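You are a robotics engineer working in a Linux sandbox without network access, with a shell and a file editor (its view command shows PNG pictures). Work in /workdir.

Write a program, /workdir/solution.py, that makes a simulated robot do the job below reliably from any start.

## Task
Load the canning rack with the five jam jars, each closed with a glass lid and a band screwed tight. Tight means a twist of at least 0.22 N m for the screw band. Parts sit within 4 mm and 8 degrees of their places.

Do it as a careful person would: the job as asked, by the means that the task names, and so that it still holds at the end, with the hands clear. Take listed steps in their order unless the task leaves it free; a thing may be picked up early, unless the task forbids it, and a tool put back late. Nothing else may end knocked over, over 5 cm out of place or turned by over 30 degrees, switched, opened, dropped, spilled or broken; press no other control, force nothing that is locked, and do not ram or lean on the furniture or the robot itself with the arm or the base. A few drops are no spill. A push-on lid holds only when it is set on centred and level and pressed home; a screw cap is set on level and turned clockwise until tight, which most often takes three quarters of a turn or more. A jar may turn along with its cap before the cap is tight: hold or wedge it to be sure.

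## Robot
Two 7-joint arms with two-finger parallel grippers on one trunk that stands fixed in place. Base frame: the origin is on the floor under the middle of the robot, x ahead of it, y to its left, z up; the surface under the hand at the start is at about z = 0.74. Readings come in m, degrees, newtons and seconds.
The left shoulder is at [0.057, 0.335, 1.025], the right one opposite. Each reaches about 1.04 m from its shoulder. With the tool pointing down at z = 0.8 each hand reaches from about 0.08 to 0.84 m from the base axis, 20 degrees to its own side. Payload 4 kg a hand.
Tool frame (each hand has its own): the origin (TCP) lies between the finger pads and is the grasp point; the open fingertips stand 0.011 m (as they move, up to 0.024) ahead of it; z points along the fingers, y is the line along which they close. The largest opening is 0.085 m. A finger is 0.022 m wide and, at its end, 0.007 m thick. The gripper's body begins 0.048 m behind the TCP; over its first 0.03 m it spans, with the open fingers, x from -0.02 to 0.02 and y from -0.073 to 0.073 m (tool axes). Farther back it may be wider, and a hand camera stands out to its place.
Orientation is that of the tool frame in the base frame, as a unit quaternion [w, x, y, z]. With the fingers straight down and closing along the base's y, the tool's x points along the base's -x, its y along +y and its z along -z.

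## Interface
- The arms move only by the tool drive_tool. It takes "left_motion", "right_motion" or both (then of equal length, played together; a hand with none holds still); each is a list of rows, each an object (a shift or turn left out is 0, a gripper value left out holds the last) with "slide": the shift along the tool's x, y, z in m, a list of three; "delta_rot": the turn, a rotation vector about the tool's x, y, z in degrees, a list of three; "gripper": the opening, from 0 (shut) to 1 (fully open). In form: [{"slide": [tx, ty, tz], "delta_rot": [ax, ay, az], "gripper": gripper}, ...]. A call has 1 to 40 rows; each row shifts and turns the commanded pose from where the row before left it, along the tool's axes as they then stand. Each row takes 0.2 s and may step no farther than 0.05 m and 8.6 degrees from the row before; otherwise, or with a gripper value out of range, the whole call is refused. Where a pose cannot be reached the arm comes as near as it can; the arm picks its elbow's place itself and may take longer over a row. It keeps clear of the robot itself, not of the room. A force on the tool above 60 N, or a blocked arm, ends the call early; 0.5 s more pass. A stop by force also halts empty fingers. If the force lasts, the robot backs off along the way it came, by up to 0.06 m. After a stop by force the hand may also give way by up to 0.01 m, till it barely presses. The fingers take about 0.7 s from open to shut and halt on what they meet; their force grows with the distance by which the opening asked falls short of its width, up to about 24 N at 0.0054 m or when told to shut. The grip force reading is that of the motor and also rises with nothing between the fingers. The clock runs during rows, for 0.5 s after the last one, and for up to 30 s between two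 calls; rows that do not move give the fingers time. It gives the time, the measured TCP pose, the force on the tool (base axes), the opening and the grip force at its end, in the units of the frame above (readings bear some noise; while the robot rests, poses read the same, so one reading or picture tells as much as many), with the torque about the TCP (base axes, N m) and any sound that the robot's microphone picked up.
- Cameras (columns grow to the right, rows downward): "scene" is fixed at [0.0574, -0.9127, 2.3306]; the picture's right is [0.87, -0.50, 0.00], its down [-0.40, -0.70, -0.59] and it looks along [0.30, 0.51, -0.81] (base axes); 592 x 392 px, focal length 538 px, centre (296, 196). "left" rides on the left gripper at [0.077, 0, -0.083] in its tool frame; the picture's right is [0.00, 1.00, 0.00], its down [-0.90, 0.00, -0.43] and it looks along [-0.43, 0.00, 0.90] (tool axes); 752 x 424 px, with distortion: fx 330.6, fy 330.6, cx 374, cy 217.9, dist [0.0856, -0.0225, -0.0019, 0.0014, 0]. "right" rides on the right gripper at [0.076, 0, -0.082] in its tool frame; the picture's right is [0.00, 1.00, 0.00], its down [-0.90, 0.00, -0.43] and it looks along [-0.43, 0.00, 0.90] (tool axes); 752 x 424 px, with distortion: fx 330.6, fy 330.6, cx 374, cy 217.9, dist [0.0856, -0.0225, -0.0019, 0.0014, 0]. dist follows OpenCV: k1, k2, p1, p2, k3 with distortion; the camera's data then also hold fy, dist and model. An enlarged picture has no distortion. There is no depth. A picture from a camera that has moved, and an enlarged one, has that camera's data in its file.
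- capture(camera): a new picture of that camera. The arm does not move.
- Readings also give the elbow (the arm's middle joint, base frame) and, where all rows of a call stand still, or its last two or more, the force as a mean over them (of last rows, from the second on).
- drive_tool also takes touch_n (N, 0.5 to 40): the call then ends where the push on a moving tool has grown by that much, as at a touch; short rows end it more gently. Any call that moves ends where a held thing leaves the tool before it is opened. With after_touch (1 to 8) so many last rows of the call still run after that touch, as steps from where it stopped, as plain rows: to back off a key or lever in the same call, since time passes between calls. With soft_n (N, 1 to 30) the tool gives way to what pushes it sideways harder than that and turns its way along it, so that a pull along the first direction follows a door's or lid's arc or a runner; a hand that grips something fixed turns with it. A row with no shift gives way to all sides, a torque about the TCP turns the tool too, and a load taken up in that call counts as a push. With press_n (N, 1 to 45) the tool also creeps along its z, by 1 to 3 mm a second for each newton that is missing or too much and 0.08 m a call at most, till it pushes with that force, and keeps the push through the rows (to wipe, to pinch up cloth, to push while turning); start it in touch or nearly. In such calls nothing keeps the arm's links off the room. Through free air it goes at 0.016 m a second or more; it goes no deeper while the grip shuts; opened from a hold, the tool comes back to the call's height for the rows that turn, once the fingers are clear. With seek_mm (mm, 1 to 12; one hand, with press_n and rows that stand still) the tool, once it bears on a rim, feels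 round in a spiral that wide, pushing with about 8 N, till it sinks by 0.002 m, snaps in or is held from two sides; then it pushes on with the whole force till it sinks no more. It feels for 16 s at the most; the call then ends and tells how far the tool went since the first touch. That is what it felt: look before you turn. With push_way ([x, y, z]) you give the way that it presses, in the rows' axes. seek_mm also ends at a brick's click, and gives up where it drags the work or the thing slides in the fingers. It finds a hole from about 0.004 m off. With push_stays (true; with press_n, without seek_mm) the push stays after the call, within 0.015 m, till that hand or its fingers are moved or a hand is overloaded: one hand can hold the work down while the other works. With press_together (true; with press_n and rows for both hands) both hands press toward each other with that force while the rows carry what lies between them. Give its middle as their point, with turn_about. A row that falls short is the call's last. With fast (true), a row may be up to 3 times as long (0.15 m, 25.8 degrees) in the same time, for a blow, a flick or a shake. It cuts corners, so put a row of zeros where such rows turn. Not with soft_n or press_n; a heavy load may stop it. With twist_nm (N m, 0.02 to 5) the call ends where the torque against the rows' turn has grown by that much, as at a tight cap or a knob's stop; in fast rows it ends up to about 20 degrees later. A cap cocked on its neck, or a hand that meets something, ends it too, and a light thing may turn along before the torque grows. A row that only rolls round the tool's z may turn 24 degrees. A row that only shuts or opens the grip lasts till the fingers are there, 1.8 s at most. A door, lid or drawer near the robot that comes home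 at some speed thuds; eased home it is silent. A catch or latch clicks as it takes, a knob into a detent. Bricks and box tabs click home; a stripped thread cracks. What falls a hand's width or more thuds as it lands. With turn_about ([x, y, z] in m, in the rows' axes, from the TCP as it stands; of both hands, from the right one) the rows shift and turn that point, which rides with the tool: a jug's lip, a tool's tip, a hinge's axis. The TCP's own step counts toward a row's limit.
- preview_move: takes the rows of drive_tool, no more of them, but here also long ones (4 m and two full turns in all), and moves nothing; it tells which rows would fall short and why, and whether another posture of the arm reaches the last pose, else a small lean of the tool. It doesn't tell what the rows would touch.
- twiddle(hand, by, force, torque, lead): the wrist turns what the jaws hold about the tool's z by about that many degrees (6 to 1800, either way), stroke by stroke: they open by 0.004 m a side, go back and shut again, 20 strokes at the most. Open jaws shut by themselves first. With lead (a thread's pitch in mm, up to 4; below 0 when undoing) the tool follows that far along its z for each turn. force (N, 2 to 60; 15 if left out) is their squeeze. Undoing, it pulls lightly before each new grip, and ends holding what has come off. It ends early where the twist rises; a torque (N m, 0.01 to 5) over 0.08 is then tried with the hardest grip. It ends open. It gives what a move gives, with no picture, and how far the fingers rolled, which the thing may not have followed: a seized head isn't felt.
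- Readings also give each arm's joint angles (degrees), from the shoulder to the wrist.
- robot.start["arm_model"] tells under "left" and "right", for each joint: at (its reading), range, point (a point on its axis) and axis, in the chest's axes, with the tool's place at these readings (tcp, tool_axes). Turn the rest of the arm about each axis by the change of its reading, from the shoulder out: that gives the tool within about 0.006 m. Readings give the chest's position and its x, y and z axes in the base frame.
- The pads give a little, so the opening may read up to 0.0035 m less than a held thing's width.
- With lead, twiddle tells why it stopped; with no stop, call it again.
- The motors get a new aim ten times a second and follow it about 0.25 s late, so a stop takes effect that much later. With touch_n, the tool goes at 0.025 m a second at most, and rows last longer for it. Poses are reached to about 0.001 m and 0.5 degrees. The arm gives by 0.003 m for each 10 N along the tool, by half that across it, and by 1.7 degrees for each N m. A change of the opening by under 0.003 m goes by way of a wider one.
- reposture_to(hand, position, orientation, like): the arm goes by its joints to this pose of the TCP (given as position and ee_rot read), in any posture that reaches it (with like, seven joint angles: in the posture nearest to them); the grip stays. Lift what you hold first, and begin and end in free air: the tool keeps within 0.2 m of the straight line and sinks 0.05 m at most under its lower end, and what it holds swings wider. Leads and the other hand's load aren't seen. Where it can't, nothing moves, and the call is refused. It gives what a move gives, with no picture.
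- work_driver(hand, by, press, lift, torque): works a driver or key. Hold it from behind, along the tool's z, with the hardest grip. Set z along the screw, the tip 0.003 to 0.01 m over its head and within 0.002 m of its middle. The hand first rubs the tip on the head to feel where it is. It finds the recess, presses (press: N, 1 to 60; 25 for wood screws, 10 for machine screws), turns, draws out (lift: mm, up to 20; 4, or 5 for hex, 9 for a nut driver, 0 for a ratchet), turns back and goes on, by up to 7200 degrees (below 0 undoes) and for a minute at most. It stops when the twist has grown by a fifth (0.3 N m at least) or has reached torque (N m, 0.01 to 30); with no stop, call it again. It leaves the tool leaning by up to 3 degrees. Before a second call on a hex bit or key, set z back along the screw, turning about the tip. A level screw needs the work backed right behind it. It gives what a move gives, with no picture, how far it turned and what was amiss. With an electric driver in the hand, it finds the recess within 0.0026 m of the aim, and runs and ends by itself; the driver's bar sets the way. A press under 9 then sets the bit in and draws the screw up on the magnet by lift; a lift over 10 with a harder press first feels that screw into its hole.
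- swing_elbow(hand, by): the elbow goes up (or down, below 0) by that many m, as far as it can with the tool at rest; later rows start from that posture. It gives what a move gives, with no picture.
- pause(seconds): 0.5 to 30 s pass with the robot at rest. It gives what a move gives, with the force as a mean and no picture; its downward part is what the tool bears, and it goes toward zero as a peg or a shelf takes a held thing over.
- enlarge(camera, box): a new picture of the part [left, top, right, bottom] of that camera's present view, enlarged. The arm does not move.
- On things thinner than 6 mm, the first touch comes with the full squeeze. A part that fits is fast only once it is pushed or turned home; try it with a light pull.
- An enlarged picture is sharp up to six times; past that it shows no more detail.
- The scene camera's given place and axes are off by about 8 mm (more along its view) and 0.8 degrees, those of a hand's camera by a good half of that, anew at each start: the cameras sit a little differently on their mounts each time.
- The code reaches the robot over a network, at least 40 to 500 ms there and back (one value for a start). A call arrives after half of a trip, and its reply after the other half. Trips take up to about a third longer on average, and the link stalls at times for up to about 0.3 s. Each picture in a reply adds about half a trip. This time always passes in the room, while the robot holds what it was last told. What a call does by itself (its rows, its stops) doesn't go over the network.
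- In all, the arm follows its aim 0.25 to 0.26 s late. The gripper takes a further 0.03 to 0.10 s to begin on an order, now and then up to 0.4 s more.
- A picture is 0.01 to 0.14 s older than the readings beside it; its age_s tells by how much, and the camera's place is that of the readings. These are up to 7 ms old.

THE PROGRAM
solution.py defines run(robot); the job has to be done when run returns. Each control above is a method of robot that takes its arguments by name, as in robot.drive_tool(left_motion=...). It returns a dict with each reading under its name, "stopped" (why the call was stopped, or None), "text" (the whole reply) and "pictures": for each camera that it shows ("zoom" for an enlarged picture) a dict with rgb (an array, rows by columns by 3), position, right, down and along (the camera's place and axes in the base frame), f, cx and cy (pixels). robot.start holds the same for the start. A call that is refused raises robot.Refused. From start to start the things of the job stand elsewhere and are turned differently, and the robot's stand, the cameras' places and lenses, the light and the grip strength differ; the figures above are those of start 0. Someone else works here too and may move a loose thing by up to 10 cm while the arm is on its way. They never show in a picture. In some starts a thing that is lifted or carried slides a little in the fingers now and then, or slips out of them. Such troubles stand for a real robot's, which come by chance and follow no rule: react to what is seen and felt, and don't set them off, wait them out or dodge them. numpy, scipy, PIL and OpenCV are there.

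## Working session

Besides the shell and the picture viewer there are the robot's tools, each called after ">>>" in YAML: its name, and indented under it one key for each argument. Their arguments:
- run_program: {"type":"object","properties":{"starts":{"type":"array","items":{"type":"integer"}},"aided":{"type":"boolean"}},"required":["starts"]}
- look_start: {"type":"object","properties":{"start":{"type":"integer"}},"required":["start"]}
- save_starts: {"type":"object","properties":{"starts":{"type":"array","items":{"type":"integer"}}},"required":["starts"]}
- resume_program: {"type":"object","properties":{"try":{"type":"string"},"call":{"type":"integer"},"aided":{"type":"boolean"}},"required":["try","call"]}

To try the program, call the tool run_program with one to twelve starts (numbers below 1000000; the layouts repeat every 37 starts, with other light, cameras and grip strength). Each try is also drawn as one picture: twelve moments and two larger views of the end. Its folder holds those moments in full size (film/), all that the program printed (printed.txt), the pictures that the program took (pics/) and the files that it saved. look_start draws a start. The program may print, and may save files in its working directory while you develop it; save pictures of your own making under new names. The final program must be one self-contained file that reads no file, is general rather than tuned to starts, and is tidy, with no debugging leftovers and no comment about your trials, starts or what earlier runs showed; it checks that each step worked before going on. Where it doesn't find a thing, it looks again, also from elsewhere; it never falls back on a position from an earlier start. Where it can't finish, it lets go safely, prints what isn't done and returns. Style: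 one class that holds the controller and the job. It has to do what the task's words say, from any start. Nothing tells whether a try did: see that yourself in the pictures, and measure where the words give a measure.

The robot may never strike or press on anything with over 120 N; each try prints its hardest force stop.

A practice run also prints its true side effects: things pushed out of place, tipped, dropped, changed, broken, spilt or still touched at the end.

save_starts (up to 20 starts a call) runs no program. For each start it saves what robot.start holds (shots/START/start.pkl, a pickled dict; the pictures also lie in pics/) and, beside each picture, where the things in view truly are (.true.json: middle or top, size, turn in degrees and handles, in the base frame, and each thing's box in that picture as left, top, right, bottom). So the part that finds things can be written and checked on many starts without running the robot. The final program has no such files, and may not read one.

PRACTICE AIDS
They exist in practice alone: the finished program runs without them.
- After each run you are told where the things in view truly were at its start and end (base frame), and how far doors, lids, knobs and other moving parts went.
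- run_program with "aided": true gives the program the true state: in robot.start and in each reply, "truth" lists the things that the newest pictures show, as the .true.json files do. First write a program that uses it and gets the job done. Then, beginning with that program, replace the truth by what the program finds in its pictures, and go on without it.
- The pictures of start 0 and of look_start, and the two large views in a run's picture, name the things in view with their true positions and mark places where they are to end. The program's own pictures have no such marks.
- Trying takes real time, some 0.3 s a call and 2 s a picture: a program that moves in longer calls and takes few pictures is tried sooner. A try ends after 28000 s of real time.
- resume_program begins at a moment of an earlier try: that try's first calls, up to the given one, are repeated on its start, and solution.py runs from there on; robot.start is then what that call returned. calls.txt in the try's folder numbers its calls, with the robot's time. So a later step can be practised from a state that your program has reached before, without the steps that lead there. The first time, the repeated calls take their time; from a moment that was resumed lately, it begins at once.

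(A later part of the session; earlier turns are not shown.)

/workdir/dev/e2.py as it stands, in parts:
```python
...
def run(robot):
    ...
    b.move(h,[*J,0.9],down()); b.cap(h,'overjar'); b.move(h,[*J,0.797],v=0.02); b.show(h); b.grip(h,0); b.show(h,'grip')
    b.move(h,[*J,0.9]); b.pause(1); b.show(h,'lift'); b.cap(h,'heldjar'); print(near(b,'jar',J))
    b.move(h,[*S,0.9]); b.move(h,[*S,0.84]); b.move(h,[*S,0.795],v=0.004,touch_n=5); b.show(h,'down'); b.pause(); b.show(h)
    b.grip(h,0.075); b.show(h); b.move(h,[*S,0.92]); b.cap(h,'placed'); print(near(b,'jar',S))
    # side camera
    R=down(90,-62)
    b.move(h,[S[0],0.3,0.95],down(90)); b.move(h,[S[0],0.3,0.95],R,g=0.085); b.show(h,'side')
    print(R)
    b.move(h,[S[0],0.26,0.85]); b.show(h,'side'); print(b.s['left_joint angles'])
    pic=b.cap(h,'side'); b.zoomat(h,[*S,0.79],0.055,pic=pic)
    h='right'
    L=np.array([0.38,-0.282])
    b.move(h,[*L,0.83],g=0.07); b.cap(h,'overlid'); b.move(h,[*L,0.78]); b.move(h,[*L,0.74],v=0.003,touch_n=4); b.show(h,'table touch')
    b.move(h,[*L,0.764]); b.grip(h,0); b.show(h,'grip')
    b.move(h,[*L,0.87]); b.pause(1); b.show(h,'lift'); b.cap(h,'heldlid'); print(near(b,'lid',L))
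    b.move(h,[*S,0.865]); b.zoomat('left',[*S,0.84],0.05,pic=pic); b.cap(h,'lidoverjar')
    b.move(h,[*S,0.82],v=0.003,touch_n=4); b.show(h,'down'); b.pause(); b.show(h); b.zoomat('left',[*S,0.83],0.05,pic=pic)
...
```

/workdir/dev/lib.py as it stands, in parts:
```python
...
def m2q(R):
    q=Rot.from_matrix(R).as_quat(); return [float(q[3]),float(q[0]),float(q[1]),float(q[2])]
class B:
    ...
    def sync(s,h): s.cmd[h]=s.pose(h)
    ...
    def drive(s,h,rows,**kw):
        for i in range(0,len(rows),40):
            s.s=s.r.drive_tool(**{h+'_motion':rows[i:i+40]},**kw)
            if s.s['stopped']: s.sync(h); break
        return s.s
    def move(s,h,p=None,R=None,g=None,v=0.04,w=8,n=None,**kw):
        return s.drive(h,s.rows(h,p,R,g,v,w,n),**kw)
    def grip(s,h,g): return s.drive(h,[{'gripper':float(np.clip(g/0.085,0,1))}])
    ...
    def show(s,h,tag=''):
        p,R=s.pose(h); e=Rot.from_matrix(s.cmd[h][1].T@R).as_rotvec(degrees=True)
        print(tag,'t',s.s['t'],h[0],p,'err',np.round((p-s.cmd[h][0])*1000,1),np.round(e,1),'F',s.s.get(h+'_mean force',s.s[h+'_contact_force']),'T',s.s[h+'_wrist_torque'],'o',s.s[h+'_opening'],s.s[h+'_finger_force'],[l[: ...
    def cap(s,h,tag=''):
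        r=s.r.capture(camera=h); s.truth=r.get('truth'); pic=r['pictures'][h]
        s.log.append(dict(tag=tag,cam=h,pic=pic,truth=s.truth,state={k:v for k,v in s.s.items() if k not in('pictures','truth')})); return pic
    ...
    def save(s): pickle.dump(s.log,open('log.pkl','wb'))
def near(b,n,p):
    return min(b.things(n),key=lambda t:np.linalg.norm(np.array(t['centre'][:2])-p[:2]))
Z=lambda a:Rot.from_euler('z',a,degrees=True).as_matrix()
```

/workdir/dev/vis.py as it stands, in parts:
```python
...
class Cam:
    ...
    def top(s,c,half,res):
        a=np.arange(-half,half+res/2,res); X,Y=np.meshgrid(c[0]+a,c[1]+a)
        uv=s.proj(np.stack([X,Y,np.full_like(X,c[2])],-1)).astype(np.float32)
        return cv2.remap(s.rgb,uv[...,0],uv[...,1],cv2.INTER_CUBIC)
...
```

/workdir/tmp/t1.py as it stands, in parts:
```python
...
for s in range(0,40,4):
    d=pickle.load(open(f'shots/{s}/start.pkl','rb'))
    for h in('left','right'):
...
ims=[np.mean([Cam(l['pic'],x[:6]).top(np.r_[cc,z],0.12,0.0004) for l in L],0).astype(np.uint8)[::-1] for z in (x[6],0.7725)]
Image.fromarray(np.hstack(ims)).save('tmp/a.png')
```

```bash
cd /workdir; d=$(ls -d runs/* | tail -1); grep . $d/printed.txt; ls $d/pics
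```

```text
 t 118.8 r [0.4734 0.1087 0.8666] err [-1.6 -0.3 -5.4] [0.1 0.3 0.2] F [0.01, -0.2, -0.13] T [0.0, 0.01, -0.02] o 0.0399 0.0 
touch t 120.0 r [0.4737 0.109  0.8656] err [0. 0. 0.] [0. 0. 0.] F [0.2, -0.7, 1.1] T [0.02, -0.04, 0.05] o 0.0399 0.0 ["stopped in row 2 (right hand): the force on the tool changed by as much as was asked; the commanded pose now lies on the row's line, as far along as t"]
turn10 t 129.0 r [0.4744 0.1093 0.865 ] err [0. 0. 0.] [0. 0. 0.] F [-1.2, -0.2, 10.3] T [-0.16, 0.14, 0.03] o 0.0406 1.1 
[-0.03, -0.03, 0.04, -0.02, 0.03] [-9.0, -16.0, -22.0, -22.0, -22.0] [8.8, 9.9, 9.7, 11.4, 10.3] [([0.475, 0.11, 0.831], 173.0, 0), ([0.475, 0.11, 0.788], -165.0, 0), ([0.437, 0.051, 0.757], -104.0, 0)]
turn20 t 138.0 r [0.4745 0.1108 0.8645] err [0. 0. 0.] [0. 0. 0.] F [-2.4, -1.8, 19.6] T [-0.1, 0.15, 0.15] o 0.0413 3.8 
[0.09, 0.09, 0.13, 0.01, 0.15] [-24.0, -24.0, -24.0, -25.0, -25.0] [19.6, 20.3, 20.5, 21.7, 19.6] [([0.476, 0.112, 0.831], 140.0, 0), ([0.476, 0.112, 0.788], 165.0, 0), ([0.437, 0.051, 0.757], -104.0, 0)]
turn30 t 146.8 r [0.4751 0.1116 0.8641] err [0. 0. 0.] [0. 0. 0.] F [-4.3, -2.5, 30.2] T [-0.14, 0.27, 0.18] o 0.0425 7.7 
[0.22, 0.19, 0.06, 0.14, 0.18] [-26.0, -26.0, -26.0, -27.0, -27.0] [30.4, 30.5, 29.4, 29.5, 30.2] [([0.476, 0.112, 0.831], 104.0, 0), ([0.476, 0.112, 0.788], 131.0, 0), ([0.438, 0.051, 0.757], -104.0, 0)]
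turn38 t 155.0 r [0.4761 0.1125 0.8636] err [0. 0. 0.] [0. 0. 0.] F [-3.9, -3.3, 36.5] T [-0.2, 0.24, 0.23] o 0.0441 11.2 
[0.23, 0.2, 0.23, 0.21, 0.23] [-27.0, -27.0, -27.0, -27.0, -27.0] [38.8, 38.6, 36.9, 37.7, 36.5] [([0.477, 0.112, 0.831], 69.0, 0), ([0.476, 0.112, 0.788], 96.0, 0), ([0.438, 0.052, 0.757], -105.0, 0)]
turn45 t 163.7 r [0.4769 0.1126 0.8624] err [0. 0. 0.] [0. 0. 0.] F [-6.7, -6.3, 44.6] T [-0.27, 0.34, 0.27] o 0.0485 16.8 
[0.29, 0.23, 0.36, 0.3, 0.27] [-28.0, -27.0, -27.0, -28.0, -28.0] [44.9, 45.3, 45.9, 44.2, 44.6] [([0.477, 0.113, 0.831], 35.0, 0), ([0.477, 0.113, 0.788], 63.0, 0), ([0.438, 0.052, 0.757], -105.0, 0)]
 t 164.9 r [0.477  0.1126 0.8623] err [ 0.1  0.  -0.1] [-0.   0.   0.1] F [-6.35, -6.09, 45.27] T [-0.27, 0.27, 0.14] o 0.0485 17.0 
107_right.json
107_right.png
144_right.json
144_right.png
145_left.json
145_left.png
146_zoom.json
146_zoom.png
```

```bash
cd /workdir; cat > dev/e5.py <<'E'
def run(robot):
    b=B(robot); h='right'; S=np.array([0.475,0.109])
    b.grip(h,0.066); b.move(h,[*S,0.872],R=b.cmd[h][1]@Z(-150)); b.grip(h,0.034); b.show(h)
    b.move(h,[*S,0.85],v=0.003,touch_n=4); b.show(h,'touch')
    def seq(f,a,n):
        T=[];A=[];F=[]
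        for i in range(n):
            b.move(h,R=b.cmd[h][1]@Z(a),n=2,**({'press_n':f} if f else {})); b.sync(h); T.append(b.s[h+'_wrist_torque'][2]); F.append(b.s[h+'_contact_force'][2])
            b.truth=b.s['truth']; A.append((near(b,'band',S)['yaw']-near(b,'jar',S)['yaw']+180)%360-180)
        b.show(h,'turn%s'%f); print(np.mean(T[1:]),T,A,np.mean(F),[ (t['centre'],t['yaw'],t['tilt']) for t in (near(b,n,S) for n in('band','jar','rack'))])
    b.drive(h,[{}]*5,press_n=10)
    seq(10,-5,9); seq(10,5,9)
    b.drive(h,[{}]*5,press_n=45)
    seq(45,-5,9); seq(45,5,9); seq(45,2.3,20)
    b.move(h,b.cmd[h][0]-[0,0,0.0025]); b.show(h)
    seq(None,3.3,10)
    b.move(h,[*S,0.95])
    b.save()
    print('.\n'*800)
E
cat dev/lib.py dev/e5.py > solution.py
```

```text
(no output)
```

>>> resume_program:
  try: "006_start0"
  call: 80
  aided: true

```text
start 0: the program ran to its end; ended at 200 s after 74 calls; force stops 0; side effects: none; picture: runs/008_start0/film.png
truly, at the start (base frame, m): canning rack middle [0.437, 0.05, 0.757], turned -104.0 degrees; apricot jam jar middle [0.667, 0.141, 0.783], turned 120.0 degrees; glass jar lid middle [0.38, -0.282, 0.748], turned 46.0 degrees; apricot jam jar middle [0.681, 0.377, 0.783], turned 141.0 degrees; glass jar lid middle [0.738, -0.443, 0.748], turned -114.0 degrees; apricot jam jar middle [0.719, 0.233, 0.783], turned -25.0 degrees; glass jar lid middle [0.719, -0.092, 0.748], turned -15.0 degrees; apricot jam jar middle [0.491, 0.446, 0.783], turned -135.0 degrees; glass jar lid middle [0.766, 0.092, 0.748], turned 118.0 degrees; apricot jam jar middle [0.787, 0.466, 0.783], turned 48.0 degrees; glass jar lid middle [0.65, -0.209, 0.748], turned 145.0 degrees; screw band middle [0.459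, -0.403, 0.752], turned 54.0 degrees; screw band middle [0.515, -0.169, 0.752], turned -64.0 degrees; screw band middle [0.474, -0.318, 0.752], turned 178.0 degrees; screw band middle [0.852, -0.292, 0.752], turned -150.0 degrees; screw band middle [0.689, -0.329, 0.752], turned 146.0 degrees
truly, at the end (base frame, m): canning rack middle [0.439, 0.054, 0.757], turned -105.0 degrees; apricot jam jar middle [0.667, 0.141, 0.783], turned 120.0 degrees; glass jar lid middle [0.477, 0.111, 0.832], turned -22.0 degrees; apricot jam jar middle [0.681, 0.377, 0.783], turned 141.0 degrees; glass jar lid middle [0.738, -0.443, 0.748], turned -114.0 degrees; apricot jam jar middle [0.719, 0.233, 0.783], turned -25.0 degrees; glass jar lid middle [0.719, -0.092, 0.748], turned -15.0 degrees; apricot jam jar middle [0.476, 0.111, 0.788], turned 159.0 degrees; glass jar lid middle [0.766, 0.092, 0.748], turned 118.0 degrees; apricot jam jar middle [0.787, 0.466, 0.783], turned 48.0 degrees; glass jar lid middle [0.65, -0.209, 0.748], turned 145.0 degrees; screw band middle [0.459, -0.403, 0.752], turned 54.0 degrees; screw band middle [0.476, 0.111, 0.831], turned 131.0 degrees; screw band middle [0.474, -0.318, 0.752], turned 178.0 degrees; screw band middle [0.852, -0.292, 0.752], turned -150.0 degrees; screw band middle [0.689, -0.329, 0.752], turned 146.0 degrees
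578947373 [0.01, 0.02, 0.02, 0.04, 0.04, 0.08, 0.04, 0.08, 0.08, 0.26, 0.28, 0.29, 0.25, 0.29, 0.3, 0.28, 0.26, 0.29, 0.24, 0.29] [-8.0, -10.0, -12.0, -15.0, -17.0, -19.0, -20.0, -23.0, -25.0, -26.0, -26.0, -27.0, -27.0, -26.0, -28.0, -28.0, -27.0, -27.0, -27.0, -27.0] 44.79 [([0.477, 0.114, 0.831], 163.0, 0), ([0.477, 0.114, 0.788], -170.0, 0), ([0.439, 0.053, 0.757], -105.0, 0)]
 t 187.7 r [0.4762 0.1131 0.865 ] err [0.3 0.2 2.4] [ 0.1 -0.   0.2] F [-7.1, -6.5, 48.9] T [-0.4, 0.35, 0.15] o 0.0375 11.5 
turnNone t 198.8 r [0.477  0.1137 0.8647] err [0. 0. 0.] [0. 0. 0.] F [-4.8, -4.7, 48.2] T [-0.25, 0.1, 0.29] o 0.0375 12.1 
0.31444444444444447 [0.37, 0.39, 0.32, 0.31, 0.34, 0.28, 0.25, 0.4, 0.25, 0.29] [-28.0, -28.0, -28.0, -28.0, -28.0, -28.0, -29.0, -29.0, -29.0, -29.0] 47.74 [([0.479, 0.114, 0.831], 131.0, 0), ([0.478, 0.114, 0.788], 160.0, 0), ([0.439, 0.054, 0.757], -105.0, 0)]
.
.
.
.
.
.
.
.
.
.
.
.
.
.
.
.
.
.
.
.
.
.
.
.
.
.
.
.
.
.
.
.
.
.
.
.
.
.
.
.
.
.
.
.
.
.
.
.
.
.
.
.
.
.
.
.
.
.
.
.
.
.
.
.
.
.
.
.
.
.
.
.
.
.
.
.
.
.
.
.
.
.
.
.
.
.
.
.
.
.
.
.
.
.
.
.
.
.
.
.
.
.
.
.
.
.
.
.
.
.
.
.
.
.
.
.
.
.
.
.
.
.
.
.
.
.
.
.
.
.
.
.
.
.
.
.
.
.
.
.
.
.
.
.
.
.
.
.
.
.
.
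.
.
.
.
.
.
.
.
.
.
.
.
.
.
.
.
.
.
.
.
.
.
.
.
.
.
.
.
.
.
.
.
.
.
.
.
.
.
.
.
.
.
.
.
.
.
.
.
.
.
.
.
.
.
.
.
.
.
.
.
.
.
.
.
.
.
.
.
.
.
.
.
.
.
.
.
.
.
.
.
.
.
.
.
.
.
.
.
.
.
.
.
.
.
.
.
.
.
.
.
.
.
.
.
.
.
.
.
.
.
.
.
.
.
.
.
.
.
.
.
.
.
.
.
.
.
.
.
.
.
.
.
.
.
.
.
.
.
.
.
.
.
.
.
.
.
.
.
.
.
.
.
.
.
.
.
.
.
.
.
.
.
.
.
.
.
.
.
.
.
.
.
.
.
.
.
.
.
.
.
.
.
.
.
.
.
.
.
.
.
.
.
.
.
.
.
.
.
.
.
.
.
.
.
.
.
.
.
.
.
.
.
.
.
.
.
.
.
.
.
.
.
.
.
.
.
.
.
.
.
.
.
.
.
.
.
.
.
.
.
.
.
.
.
.
.
.
.
.
.
.
.
.
.
.
.
.
.
.
.
.
.
.
.
.
.
.
.
.
.
.
.
.
.
.
.
.
.
.
.
.
.
.
.
.
.
.
.
.
.
.
.
.
.
.
.
.
.
.
.
.
.
.
.
.
.
.
.
.
.
.
.
.
.
.
.
.
.
.
.
.
.
.
.
.
.
.
.
.
.
.
.
.
.
.
.
.
.
.
.
.
.
.
.
.
.
.
.
.
.
.
.
.
.
.
.
.
.
.
.
.
.
.
.
.
.
.
.
.
.
.
.
.
.
.
.
.
.
.
.
.
.
.
.
.
.
.
.
.
.
.
.
.
.
.
.
.
.
.
.
.
.
.
.
.
.
.
.
.
.
.
.
.
.
.
.
.
.
.
.
.
.
.
.
.
.
.
.
.
.
.
.
.
.
.
.
.
.
.
.
.
.
.
.
.
.
.
.
.
.
.
.
.
.
.
.
.
.
.
.
.
.
.
.
.
.
.
.
.
.
.
.
.
.
.
.
.
.
.
.
.
.
.
.
.
.
.
.
.
.
.
.
.
.
.
.
.
.
.
.
.
.
.
.
.
.
.
.
.
.
.
.
.
.
.
.
.
.
.
.
.
.
.
.
.
.
.
.
.
.
.
.
.
.
.
.
.
.
.
.
.
.
.
.
.
.
.
.
.
.
.
.
.
.
.
.
.
.
.
.
.
.
.
.
.
.
.
.
.
.
.
.
.
.
.
.
.
.
.
.
.
.
.
.
.
.
.
.
.
.
.
.
.
.
.
.
.
.
.
.
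.
.
.
.
.
.
.
.
.
.
.
.
.
.
.
.
.
.
.
.
.
.
.
.
.
.
.
.
.
.
.
.
.
.
.
.
.
.
.
.
.
.
.
.
.
.
.
.
.
```

```bash
cd /workdir; d=$(ls -d runs/* | tail -1); grep .. $d/printed.txt; ls $d/pics
```

```text
 t 118.8 r [0.4734 0.1087 0.8666] err [-1.6 -0.3 -5.4] [0.1 0.3 0.2] F [0.01, -0.2, -0.13] T [0.0, 0.01, -0.02] o 0.0339 0.0 
touch t 120.0 r [0.4737 0.1088 0.8662] err [0. 0. 0.] [0. 0. 0.] F [0.4, -0.3, 0.3] T [0.0, -0.03, 0.02] o 0.0339 0.1 ["stopped in row 3 (right hand): the force on the tool changed by as much as was asked; the commanded pose now lies on the row's line, as far along as t"]
turn10 t 131.7 r [0.4742 0.1093 0.8667] err [0. 0. 0.] [0. 0. 0.] F [0.5, 0.6, 10.0] T [0.0, 0.07, -0.03] o 0.0343 0.5 
-0.0325 [-0.02, -0.05, -0.04, -0.03, -0.05, 0.0, -0.01, -0.05, -0.03] [1.0, 6.0, 11.0, 15.0, 19.0, 24.0, 29.0, 34.0, 39.0] 10.066666666666666 [([0.475, 0.11, 0.832], -109.0, 0), ([0.475, 0.11, 0.788], -148.0, 0), ([0.437, 0.051, 0.757], -104.0, 0)]
turn10 t 141.7 r [0.4743 0.1099 0.8661] err [0. 0. 0.] [0. 0. 0.] F [0.7, -0.1, 9.1] T [-0.04, 0.07, 0.0] o 0.0343 0.9 
0.01125 [-0.02, 0.03, 0.01, 0.05, 0.04, -0.02, -0.01, -0.01, 0.0] [34.0, 29.0, 24.0, 19.0, 14.0, 9.0, 4.0, -1.0, -6.0] 9.877777777777776 [([0.476, 0.11, 0.831], -154.0, 0), ([0.476, 0.11, 0.788], -148.0, 0), ([0.437, 0.051, 0.757], -104.0, 0)]
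turn45 t 153.4 r [0.475  0.1119 0.866 ] err [0. 0. 0.] [0. 0. 0.] F [-6.1, -7.4, 45.2] T [-0.39, 0.15, -0.13] o 0.0369 9.6 
-0.115 [-0.14, -0.11, -0.13, -0.13, -0.12, -0.14, -0.07, -0.09, -0.13] [-1.0, 4.0, 9.0, 14.0, 19.0, 24.0, 29.0, 34.0, 39.0] 45.12222222222222 [([0.477, 0.112, 0.832], -109.0, 0), ([0.477, 0.112, 0.788], -148.0, 0), ([0.438, 0.051, 0.757], -104.0, 0)]
turn45 t 163.7 r [0.4762 0.1124 0.8655] err [0. 0. 0.] [0. 0. 0.] F [-4.5, -4.7, 44.4] T [-0.42, 0.24, 0.04] o 0.0367 9.2 
0.027500000000000004 [0.04, 0.05, 0.02, 0.04, 0.03, 0.02, 0.02, 0.0, 0.04] [34.0, 29.0, 24.0, 19.0, 14.0, 9.0, 4.0, -1.0, -5.0] 44.91111111111111 [([0.477, 0.112, 0.831], -153.0, 0), ([0.477, 0.112, 0.788], -148.0, 0), ([0.438, 0.052, 0.757], -104.0, 0)]
turn45 t 186.8 r [0.4759 0.1129 0.8651] err [0. 0. 0.] [0. 0. 0.] F [-5.8, -5.9, 45.6] T [-0.32, 0.22, 0.29] o 0.0368 10.6 
0.18052631578947373 [0.01, 0.02, 0.02, 0.04, 0.04, 0.08, 0.04, 0.08, 0.08, 0.26, 0.28, 0.29, 0.25, 0.29, 0.3, 0.28, 0.26, 0.29, 0.24, 0.29] [-8.0, -10.0, -12.0, -15.0, -17.0, -19.0, -20.0, -23.0, -25.0, -26.0, -26.0, -27.0, -27.0, -26.0, -28.0, -28.0, -27.0, -27.0, -27.0, -27.0] 44.79 [([0.477, 0.114, 0.831], 163.0, 0), ([0.477, 0.114, 0.788], -170.0, 0), ([0.439, 0.053, 0.757], -105.0, 0)]
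 t 187.7 r [0.4762 0.1131 0.865 ] err [0.3 0.2 2.4] [ 0.1 -0.   0.2] F [-7.1, -6.5, 48.9] T [-0.4, 0.35, 0.15] o 0.0375 11.5 
turnNone t 198.8 r [0.477  0.1137 0.8647] err [0. 0. 0.] [0. 0. 0.] F [-4.8, -4.7, 48.2] T [-0.25, 0.1, 0.29] o 0.0375 12.1 
0.31444444444444447 [0.37, 0.39, 0.32, 0.31, 0.34, 0.28, 0.25, 0.4, 0.25, 0.29] [-28.0, -28.0, -28.0, -28.0, -28.0, -28.0, -29.0, -29.0, -29.0, -29.0] 47.74 [([0.479, 0.114, 0.831], 131.0, 0), ([0.478, 0.114, 0.788], 160.0, 0), ([0.439, 0.054, 0.757], -105.0, 0)]ls: cannot access 'runs/008_start0/pics': No such file or directory
```

```bash
cd /workdir; cat > dev/e6.py <<'E'
def run(robot):
    b=B(robot); h='right'; S=np.array([0.475,0.109])
    b.grip(h,0.066); b.move(h,[*S,0.845],R=b.cmd[h][1]@Z(-120)); b.show(h); b.grip(h,0.0); b.sync(h)
    b.move(h,[*S,0.95]); b.show(h); S=np.array([0.55,-0.1]); b.move(h,[*S,1.0]); b.show(h); b.cap(h)
    J=np.array(near(b,'jar',S)['centre']); print(J)
    z=np.array([1,-1,-0.1]); z=z/np.linalg.norm(z)
    for sg in (-1,1):
        x=np.array([0,0,sg])-z*z[2]*sg; x/=np.linalg.norm(x); R=np.array([x,np.cross(z,x),z]).T
        try:
            b.s=robot.reposture_to(hand='left',position=(J-0.1*z).tolist(),orientation=m2q(R)); break
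        except robot.Refused as e: print(e)
    b.sync('left'); b.show('left'); print(b.s['left_joint angles'])
    b.move('left',J+[0,0,-0.005],R,v=0.02); b.grip('left',0); b.show('left'); b.sync(h)
    def seq(f,a,n):
        T=[];A=[];F=[];T2=[]
        for i in range(n):
            b.move(h,R=b.cmd[h][1]@Z(a),n=1); T.append(b.s[h+'_wrist_torque'][2]); T2.append(b.s['left_wrist_torque'][2]); F.append(b.s[h+'_contact_force'][2])
            b.truth=b.s['truth']; A.append((near(b,'band',S)['yaw']-near(b,'jar',S)['yaw']+180)%360-180)
        b.show(h,'turn%s'%f); print(list(zip(A,T,T2)),np.mean(F))
    seq(0,7,2); seq(0,0.7,26); seq(0,2,8)
    print('='*1500)
E
cat dev/lib.py dev/e6.py > solution.py
```

```text
(no output)
```

>>> resume_program:
  try: "006_start0"
  call: 80
  aided: true

```text
start 0: the program ran to its end; ended at 174 s after 45 calls; force stops 0; side effects: canner band2 is still touched; canner jar4 is still touched; picture: runs/009_start0/film.png
truly, at the start (base frame, m): canning rack middle [0.437, 0.05, 0.757], turned -104.0 degrees; apricot jam jar middle [0.667, 0.141, 0.783], turned 120.0 degrees; glass jar lid middle [0.38, -0.282, 0.748], turned 46.0 degrees; apricot jam jar middle [0.681, 0.377, 0.783], turned 141.0 degrees; glass jar lid middle [0.738, -0.443, 0.748], turned -114.0 degrees; apricot jam jar middle [0.719, 0.233, 0.783], turned -25.0 degrees; glass jar lid middle [0.719, -0.092, 0.748], turned -15.0 degrees; apricot jam jar middle [0.491, 0.446, 0.783], turned -135.0 degrees; glass jar lid middle [0.766, 0.092, 0.748], turned 118.0 degrees; apricot jam jar middle [0.787, 0.466, 0.783], turned 48.0 degrees; glass jar lid middle [0.65, -0.209, 0.748], turned 145.0 degrees; screw band middle [0.459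, -0.403, 0.752], turned 54.0 degrees; screw band middle [0.515, -0.169, 0.752], turned -64.0 degrees; screw band middle [0.474, -0.318, 0.752], turned 178.0 degrees; screw band middle [0.852, -0.292, 0.752], turned -150.0 degrees; screw band middle [0.689, -0.329, 0.752], turned 146.0 degrees
truly, at the end (base frame, m): canning rack middle [0.437, 0.049, 0.757], turned -104.0 degrees; apricot jam jar middle [0.667, 0.141, 0.783], turned 120.0 degrees; glass jar lid middle [0.55, -0.1, 0.991], turned 28.0 degrees; apricot jam jar middle [0.681, 0.377, 0.783], turned 141.0 degrees; glass jar lid middle [0.738, -0.443, 0.748], turned -114.0 degrees; apricot jam jar middle [0.719, 0.233, 0.783], turned -25.0 degrees; glass jar lid middle [0.719, -0.092, 0.748], turned -15.0 degrees; apricot jam jar middle [0.55, -0.1, 0.947], turned -151.0 degrees; glass jar lid middle [0.766, 0.092, 0.748], turned 118.0 degrees; apricot jam jar middle [0.787, 0.466, 0.783], turned 48.0 degrees; glass jar lid middle [0.65, -0.209, 0.748], turned 145.0 degrees; screw band middle [0.459, -0.403, 0.752], turned 54.0 degrees; screw band middle [0.55, -0.1, 0.99], turned 179.0 degrees; screw band middle [0.474, -0.318, 0.752], turned 178.0 degrees; screw band middle [0.852, -0.292, 0.752], turned -150.0 degrees; screw band middle [0.689, -0.329, 0.752], turned 146.0 degrees
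5] err [0.4 0.1 0.3] [ 0.3  0.  -1. ] F [0.0, -0.5, -4.9] T [-0.02, -0.01, 0.7] o 0.0557 23.8 
[(-18.0, -0.07, 0.05), (-19.0, 0.06, -0.06), (-20.0, -0.04, 0.07), (-20.0, -0.02, 0.03), (-21.0, -0.03, -0.01), (-21.0, 0.04, -0.03), (-22.0, 0.05, -0.09), (-23.0, 0.09, -0.06), (-23.0, 0.0, 0.01), (-24.0, 0.14, -0.18), (-24.0, 0.13, -0.15), (-25.0, 0.21, -0.2), (-25.0, 0.06, -0.06), (-26.0, 0.28, -0.26), (-26.0, 0.36, -0.38), (-27.0, 0.24, -0.21), (-27.0, 0.4, -0.44), (-28.0, 0.43, -0.42), (-29.0, 0.55, -0.6), (-29.0, 0.62, -0.57), (-29.0, 0.62, -0.62), (-30.0, 0.68, -0.67), (-30.0, 0.69, -0.68), (-30.0, 0.66, -0.65), (-30.0, 0.67, -0.68), (-30.0, 0.7, -0.68)] -5.911538461538461
turn0 t 173.6 r [ 0.5501 -0.1005  1.0007] err [ 0.9 -0.6  1.5] [ 0.3 -0.1 -0. ] F [0.0, -0.3, -2.3] T [0.03, 0.05, 0.26] o 0.0555 22.9 
[(-30.0, 0.61, -0.6), (-30.0, 0.57, -0.58), (-30.0, 0.49, -0.46), (-30.0, 0.36, -0.34), (-30.0, 0.38, -0.34), (-30.0, 0.27, -0.29), (-30.0, 0.22, -0.26), (-30.0, 0.26, -0.2)] -3.65
=========================================================================================================================================================================================================================================================================================================================================================================================================================================================================================================================================================================================================================================================================================================================================================================================================================================================================================================================================================================================================================================================================================================================================================================================================================================================================================================================================================================================================================================================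===================================================================================================
```

```bash
cd /workdir; d=$(ls -d runs/* | tail -1); grep -v ==== $d/printed.txt
```

```text
 t 116.7 r [0.4731 0.1074 0.8392] err [-1.9 -1.6 -5.8] [0.1 0.4 0. ] F [0.2, -0.2, -0.5] T [0.0, 0.01, 0.0] o 0.0659 0.1 
 t 119.8 r [0.4749 0.1083 0.949 ] err [-0.1 -0.7 -1. ] [0. 0. 0.] F [0.3, -0.2, -3.5] T [-0.02, 0.02, -0.01] o 0.0557 23.8 
 t 121.8 r [ 0.5488 -0.1002  0.9991] err [-1.2 -0.2 -0.9] [0. 0. 0.] F [0.0, -0.7, -3.5] T [0.01, 0.02, 0.02] o 0.0557 23.7 
[ 0.55  -0.1    0.947]
 t 137.2 l [ 0.4797 -0.03    0.9546] err [0. 0. 0.] [0. 0. 0.] F [-1.6, 0.4, -0.1] T [0.0, -0.01, -0.04] o 0.0851 0.1 
[-8.6, 84.2, -65.8, 142.1, 12.3, -88.6, -109.1]
 t 141.1 l [ 0.5497 -0.0996  0.9416] err [-0.3  0.4 -0.4] [-0.1  0.2  0. ] F [-0.27, -0.18, 0.05] T [0.02, 0.18, 0.05] o 0.0538 24.0 
turn0 t 142.8 r [ 0.5497 -0.0998  0.9993] err [0.5 0.1 0.1] [ 0.   0.1 -0.1] F [0.9, 0.3, -4.5] T [0.05, 0.24, 0.04] o 0.0557 23.3 
[(-10.0, 0.02, -0.05), (-17.0, 0.04, -0.07)] -4.15
turn0 t 166.4 r [ 0.5496 -0.0998  0.9995] err [0.4 0.1 0.3] [ 0.3  0.  -1. ] F [0.0, -0.5, -4.9] T [-0.02, -0.01, 0.7] o 0.0557 23.8 
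[(-18.0, -0.07, 0.05), (-19.0, 0.06, -0.06), (-20.0, -0.04, 0.07), (-20.0, -0.02, 0.03), (-21.0, -0.03, -0.01), (-21.0, 0.04, -0.03), (-22.0, 0.05, -0.09), (-23.0, 0.09, -0.06), (-23.0, 0.0, 0.01), (-24.0, 0.14, -0.18), (-24.0, 0.13, -0.15), (-25.0, 0.21, -0.2), (-25.0, 0.06, -0.06), (-26.0, 0.28, -0.26), (-26.0, 0.36, -0.38), (-27.0, 0.24, -0.21), (-27.0, 0.4, -0.44), (-28.0, 0.43, -0.42), (-29.0, 0.55, -0.6), (-29.0, 0.62, -0.57), (-29.0, 0.62, -0.62), (-30.0, 0.68, -0.67), (-30.0, 0.69, -0.68), (-30.0, 0.66, -0.65), (-30.0, 0.67, -0.68), (-30.0, 0.7, -0.68)] -5.911538461538461
turn0 t 173.6 r [ 0.5501 -0.1005  1.0007] err [ 0.9 -0.6  1.5] [ 0.3 -0.1 -0. ] F [0.0, -0.3, -2.3] T [0.03, 0.05, 0.26] o 0.0555 22.9 
[(-30.0, 0.61, -0.6), (-30.0, 0.57, -0.58), (-30.0, 0.49, -0.46), (-30.0, 0.36, -0.34), (-30.0, 0.38, -0.34), (-30.0, 0.27, -0.29), (-30.0, 0.22, -0.26), (-30.0, 0.26, -0.2)] -3.65
```

```bash
cd /workdir; cat > tmp/t2.py <<'E'
import sys,json; sys.path.insert(0,'dev')
from vis import *
from PIL import Image
ims=[]
for s in [2,5,6,7,10,12,14,15,21,31,32,25]:
    d=pickle.load(open(f'shots/{s}/start.pkl','rb'))
    im=Cam(d['pictures']['scene']).top([0.7,0,0.74],0.8,0.0035)[::-1,70:380].copy()
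    for x in (0.3,0.9,1.0): cv2.line(im,(int((x+0.1)/0.0035)-70,0),(int((x+0.1)/0.0035)-70,460),(255,0,0),1)
    for y in (-0.6,0,0.6): cv2.line(im,(0,int((0.8-y)/0.0035)),(30,int((0.8-y)/0.0035)),(255,0,0),1)
    cv2.putText(im,str(s),(5,20),0,0.6,(255,255,0),2)
    ims.append(im)
Image.fromarray(np.vstack([np.hstack(ims[:6]),np.hstack(ims[6:])])).save('tmp/a.png')
E
python3 tmp/t2.py
```

```text
(no output)
```

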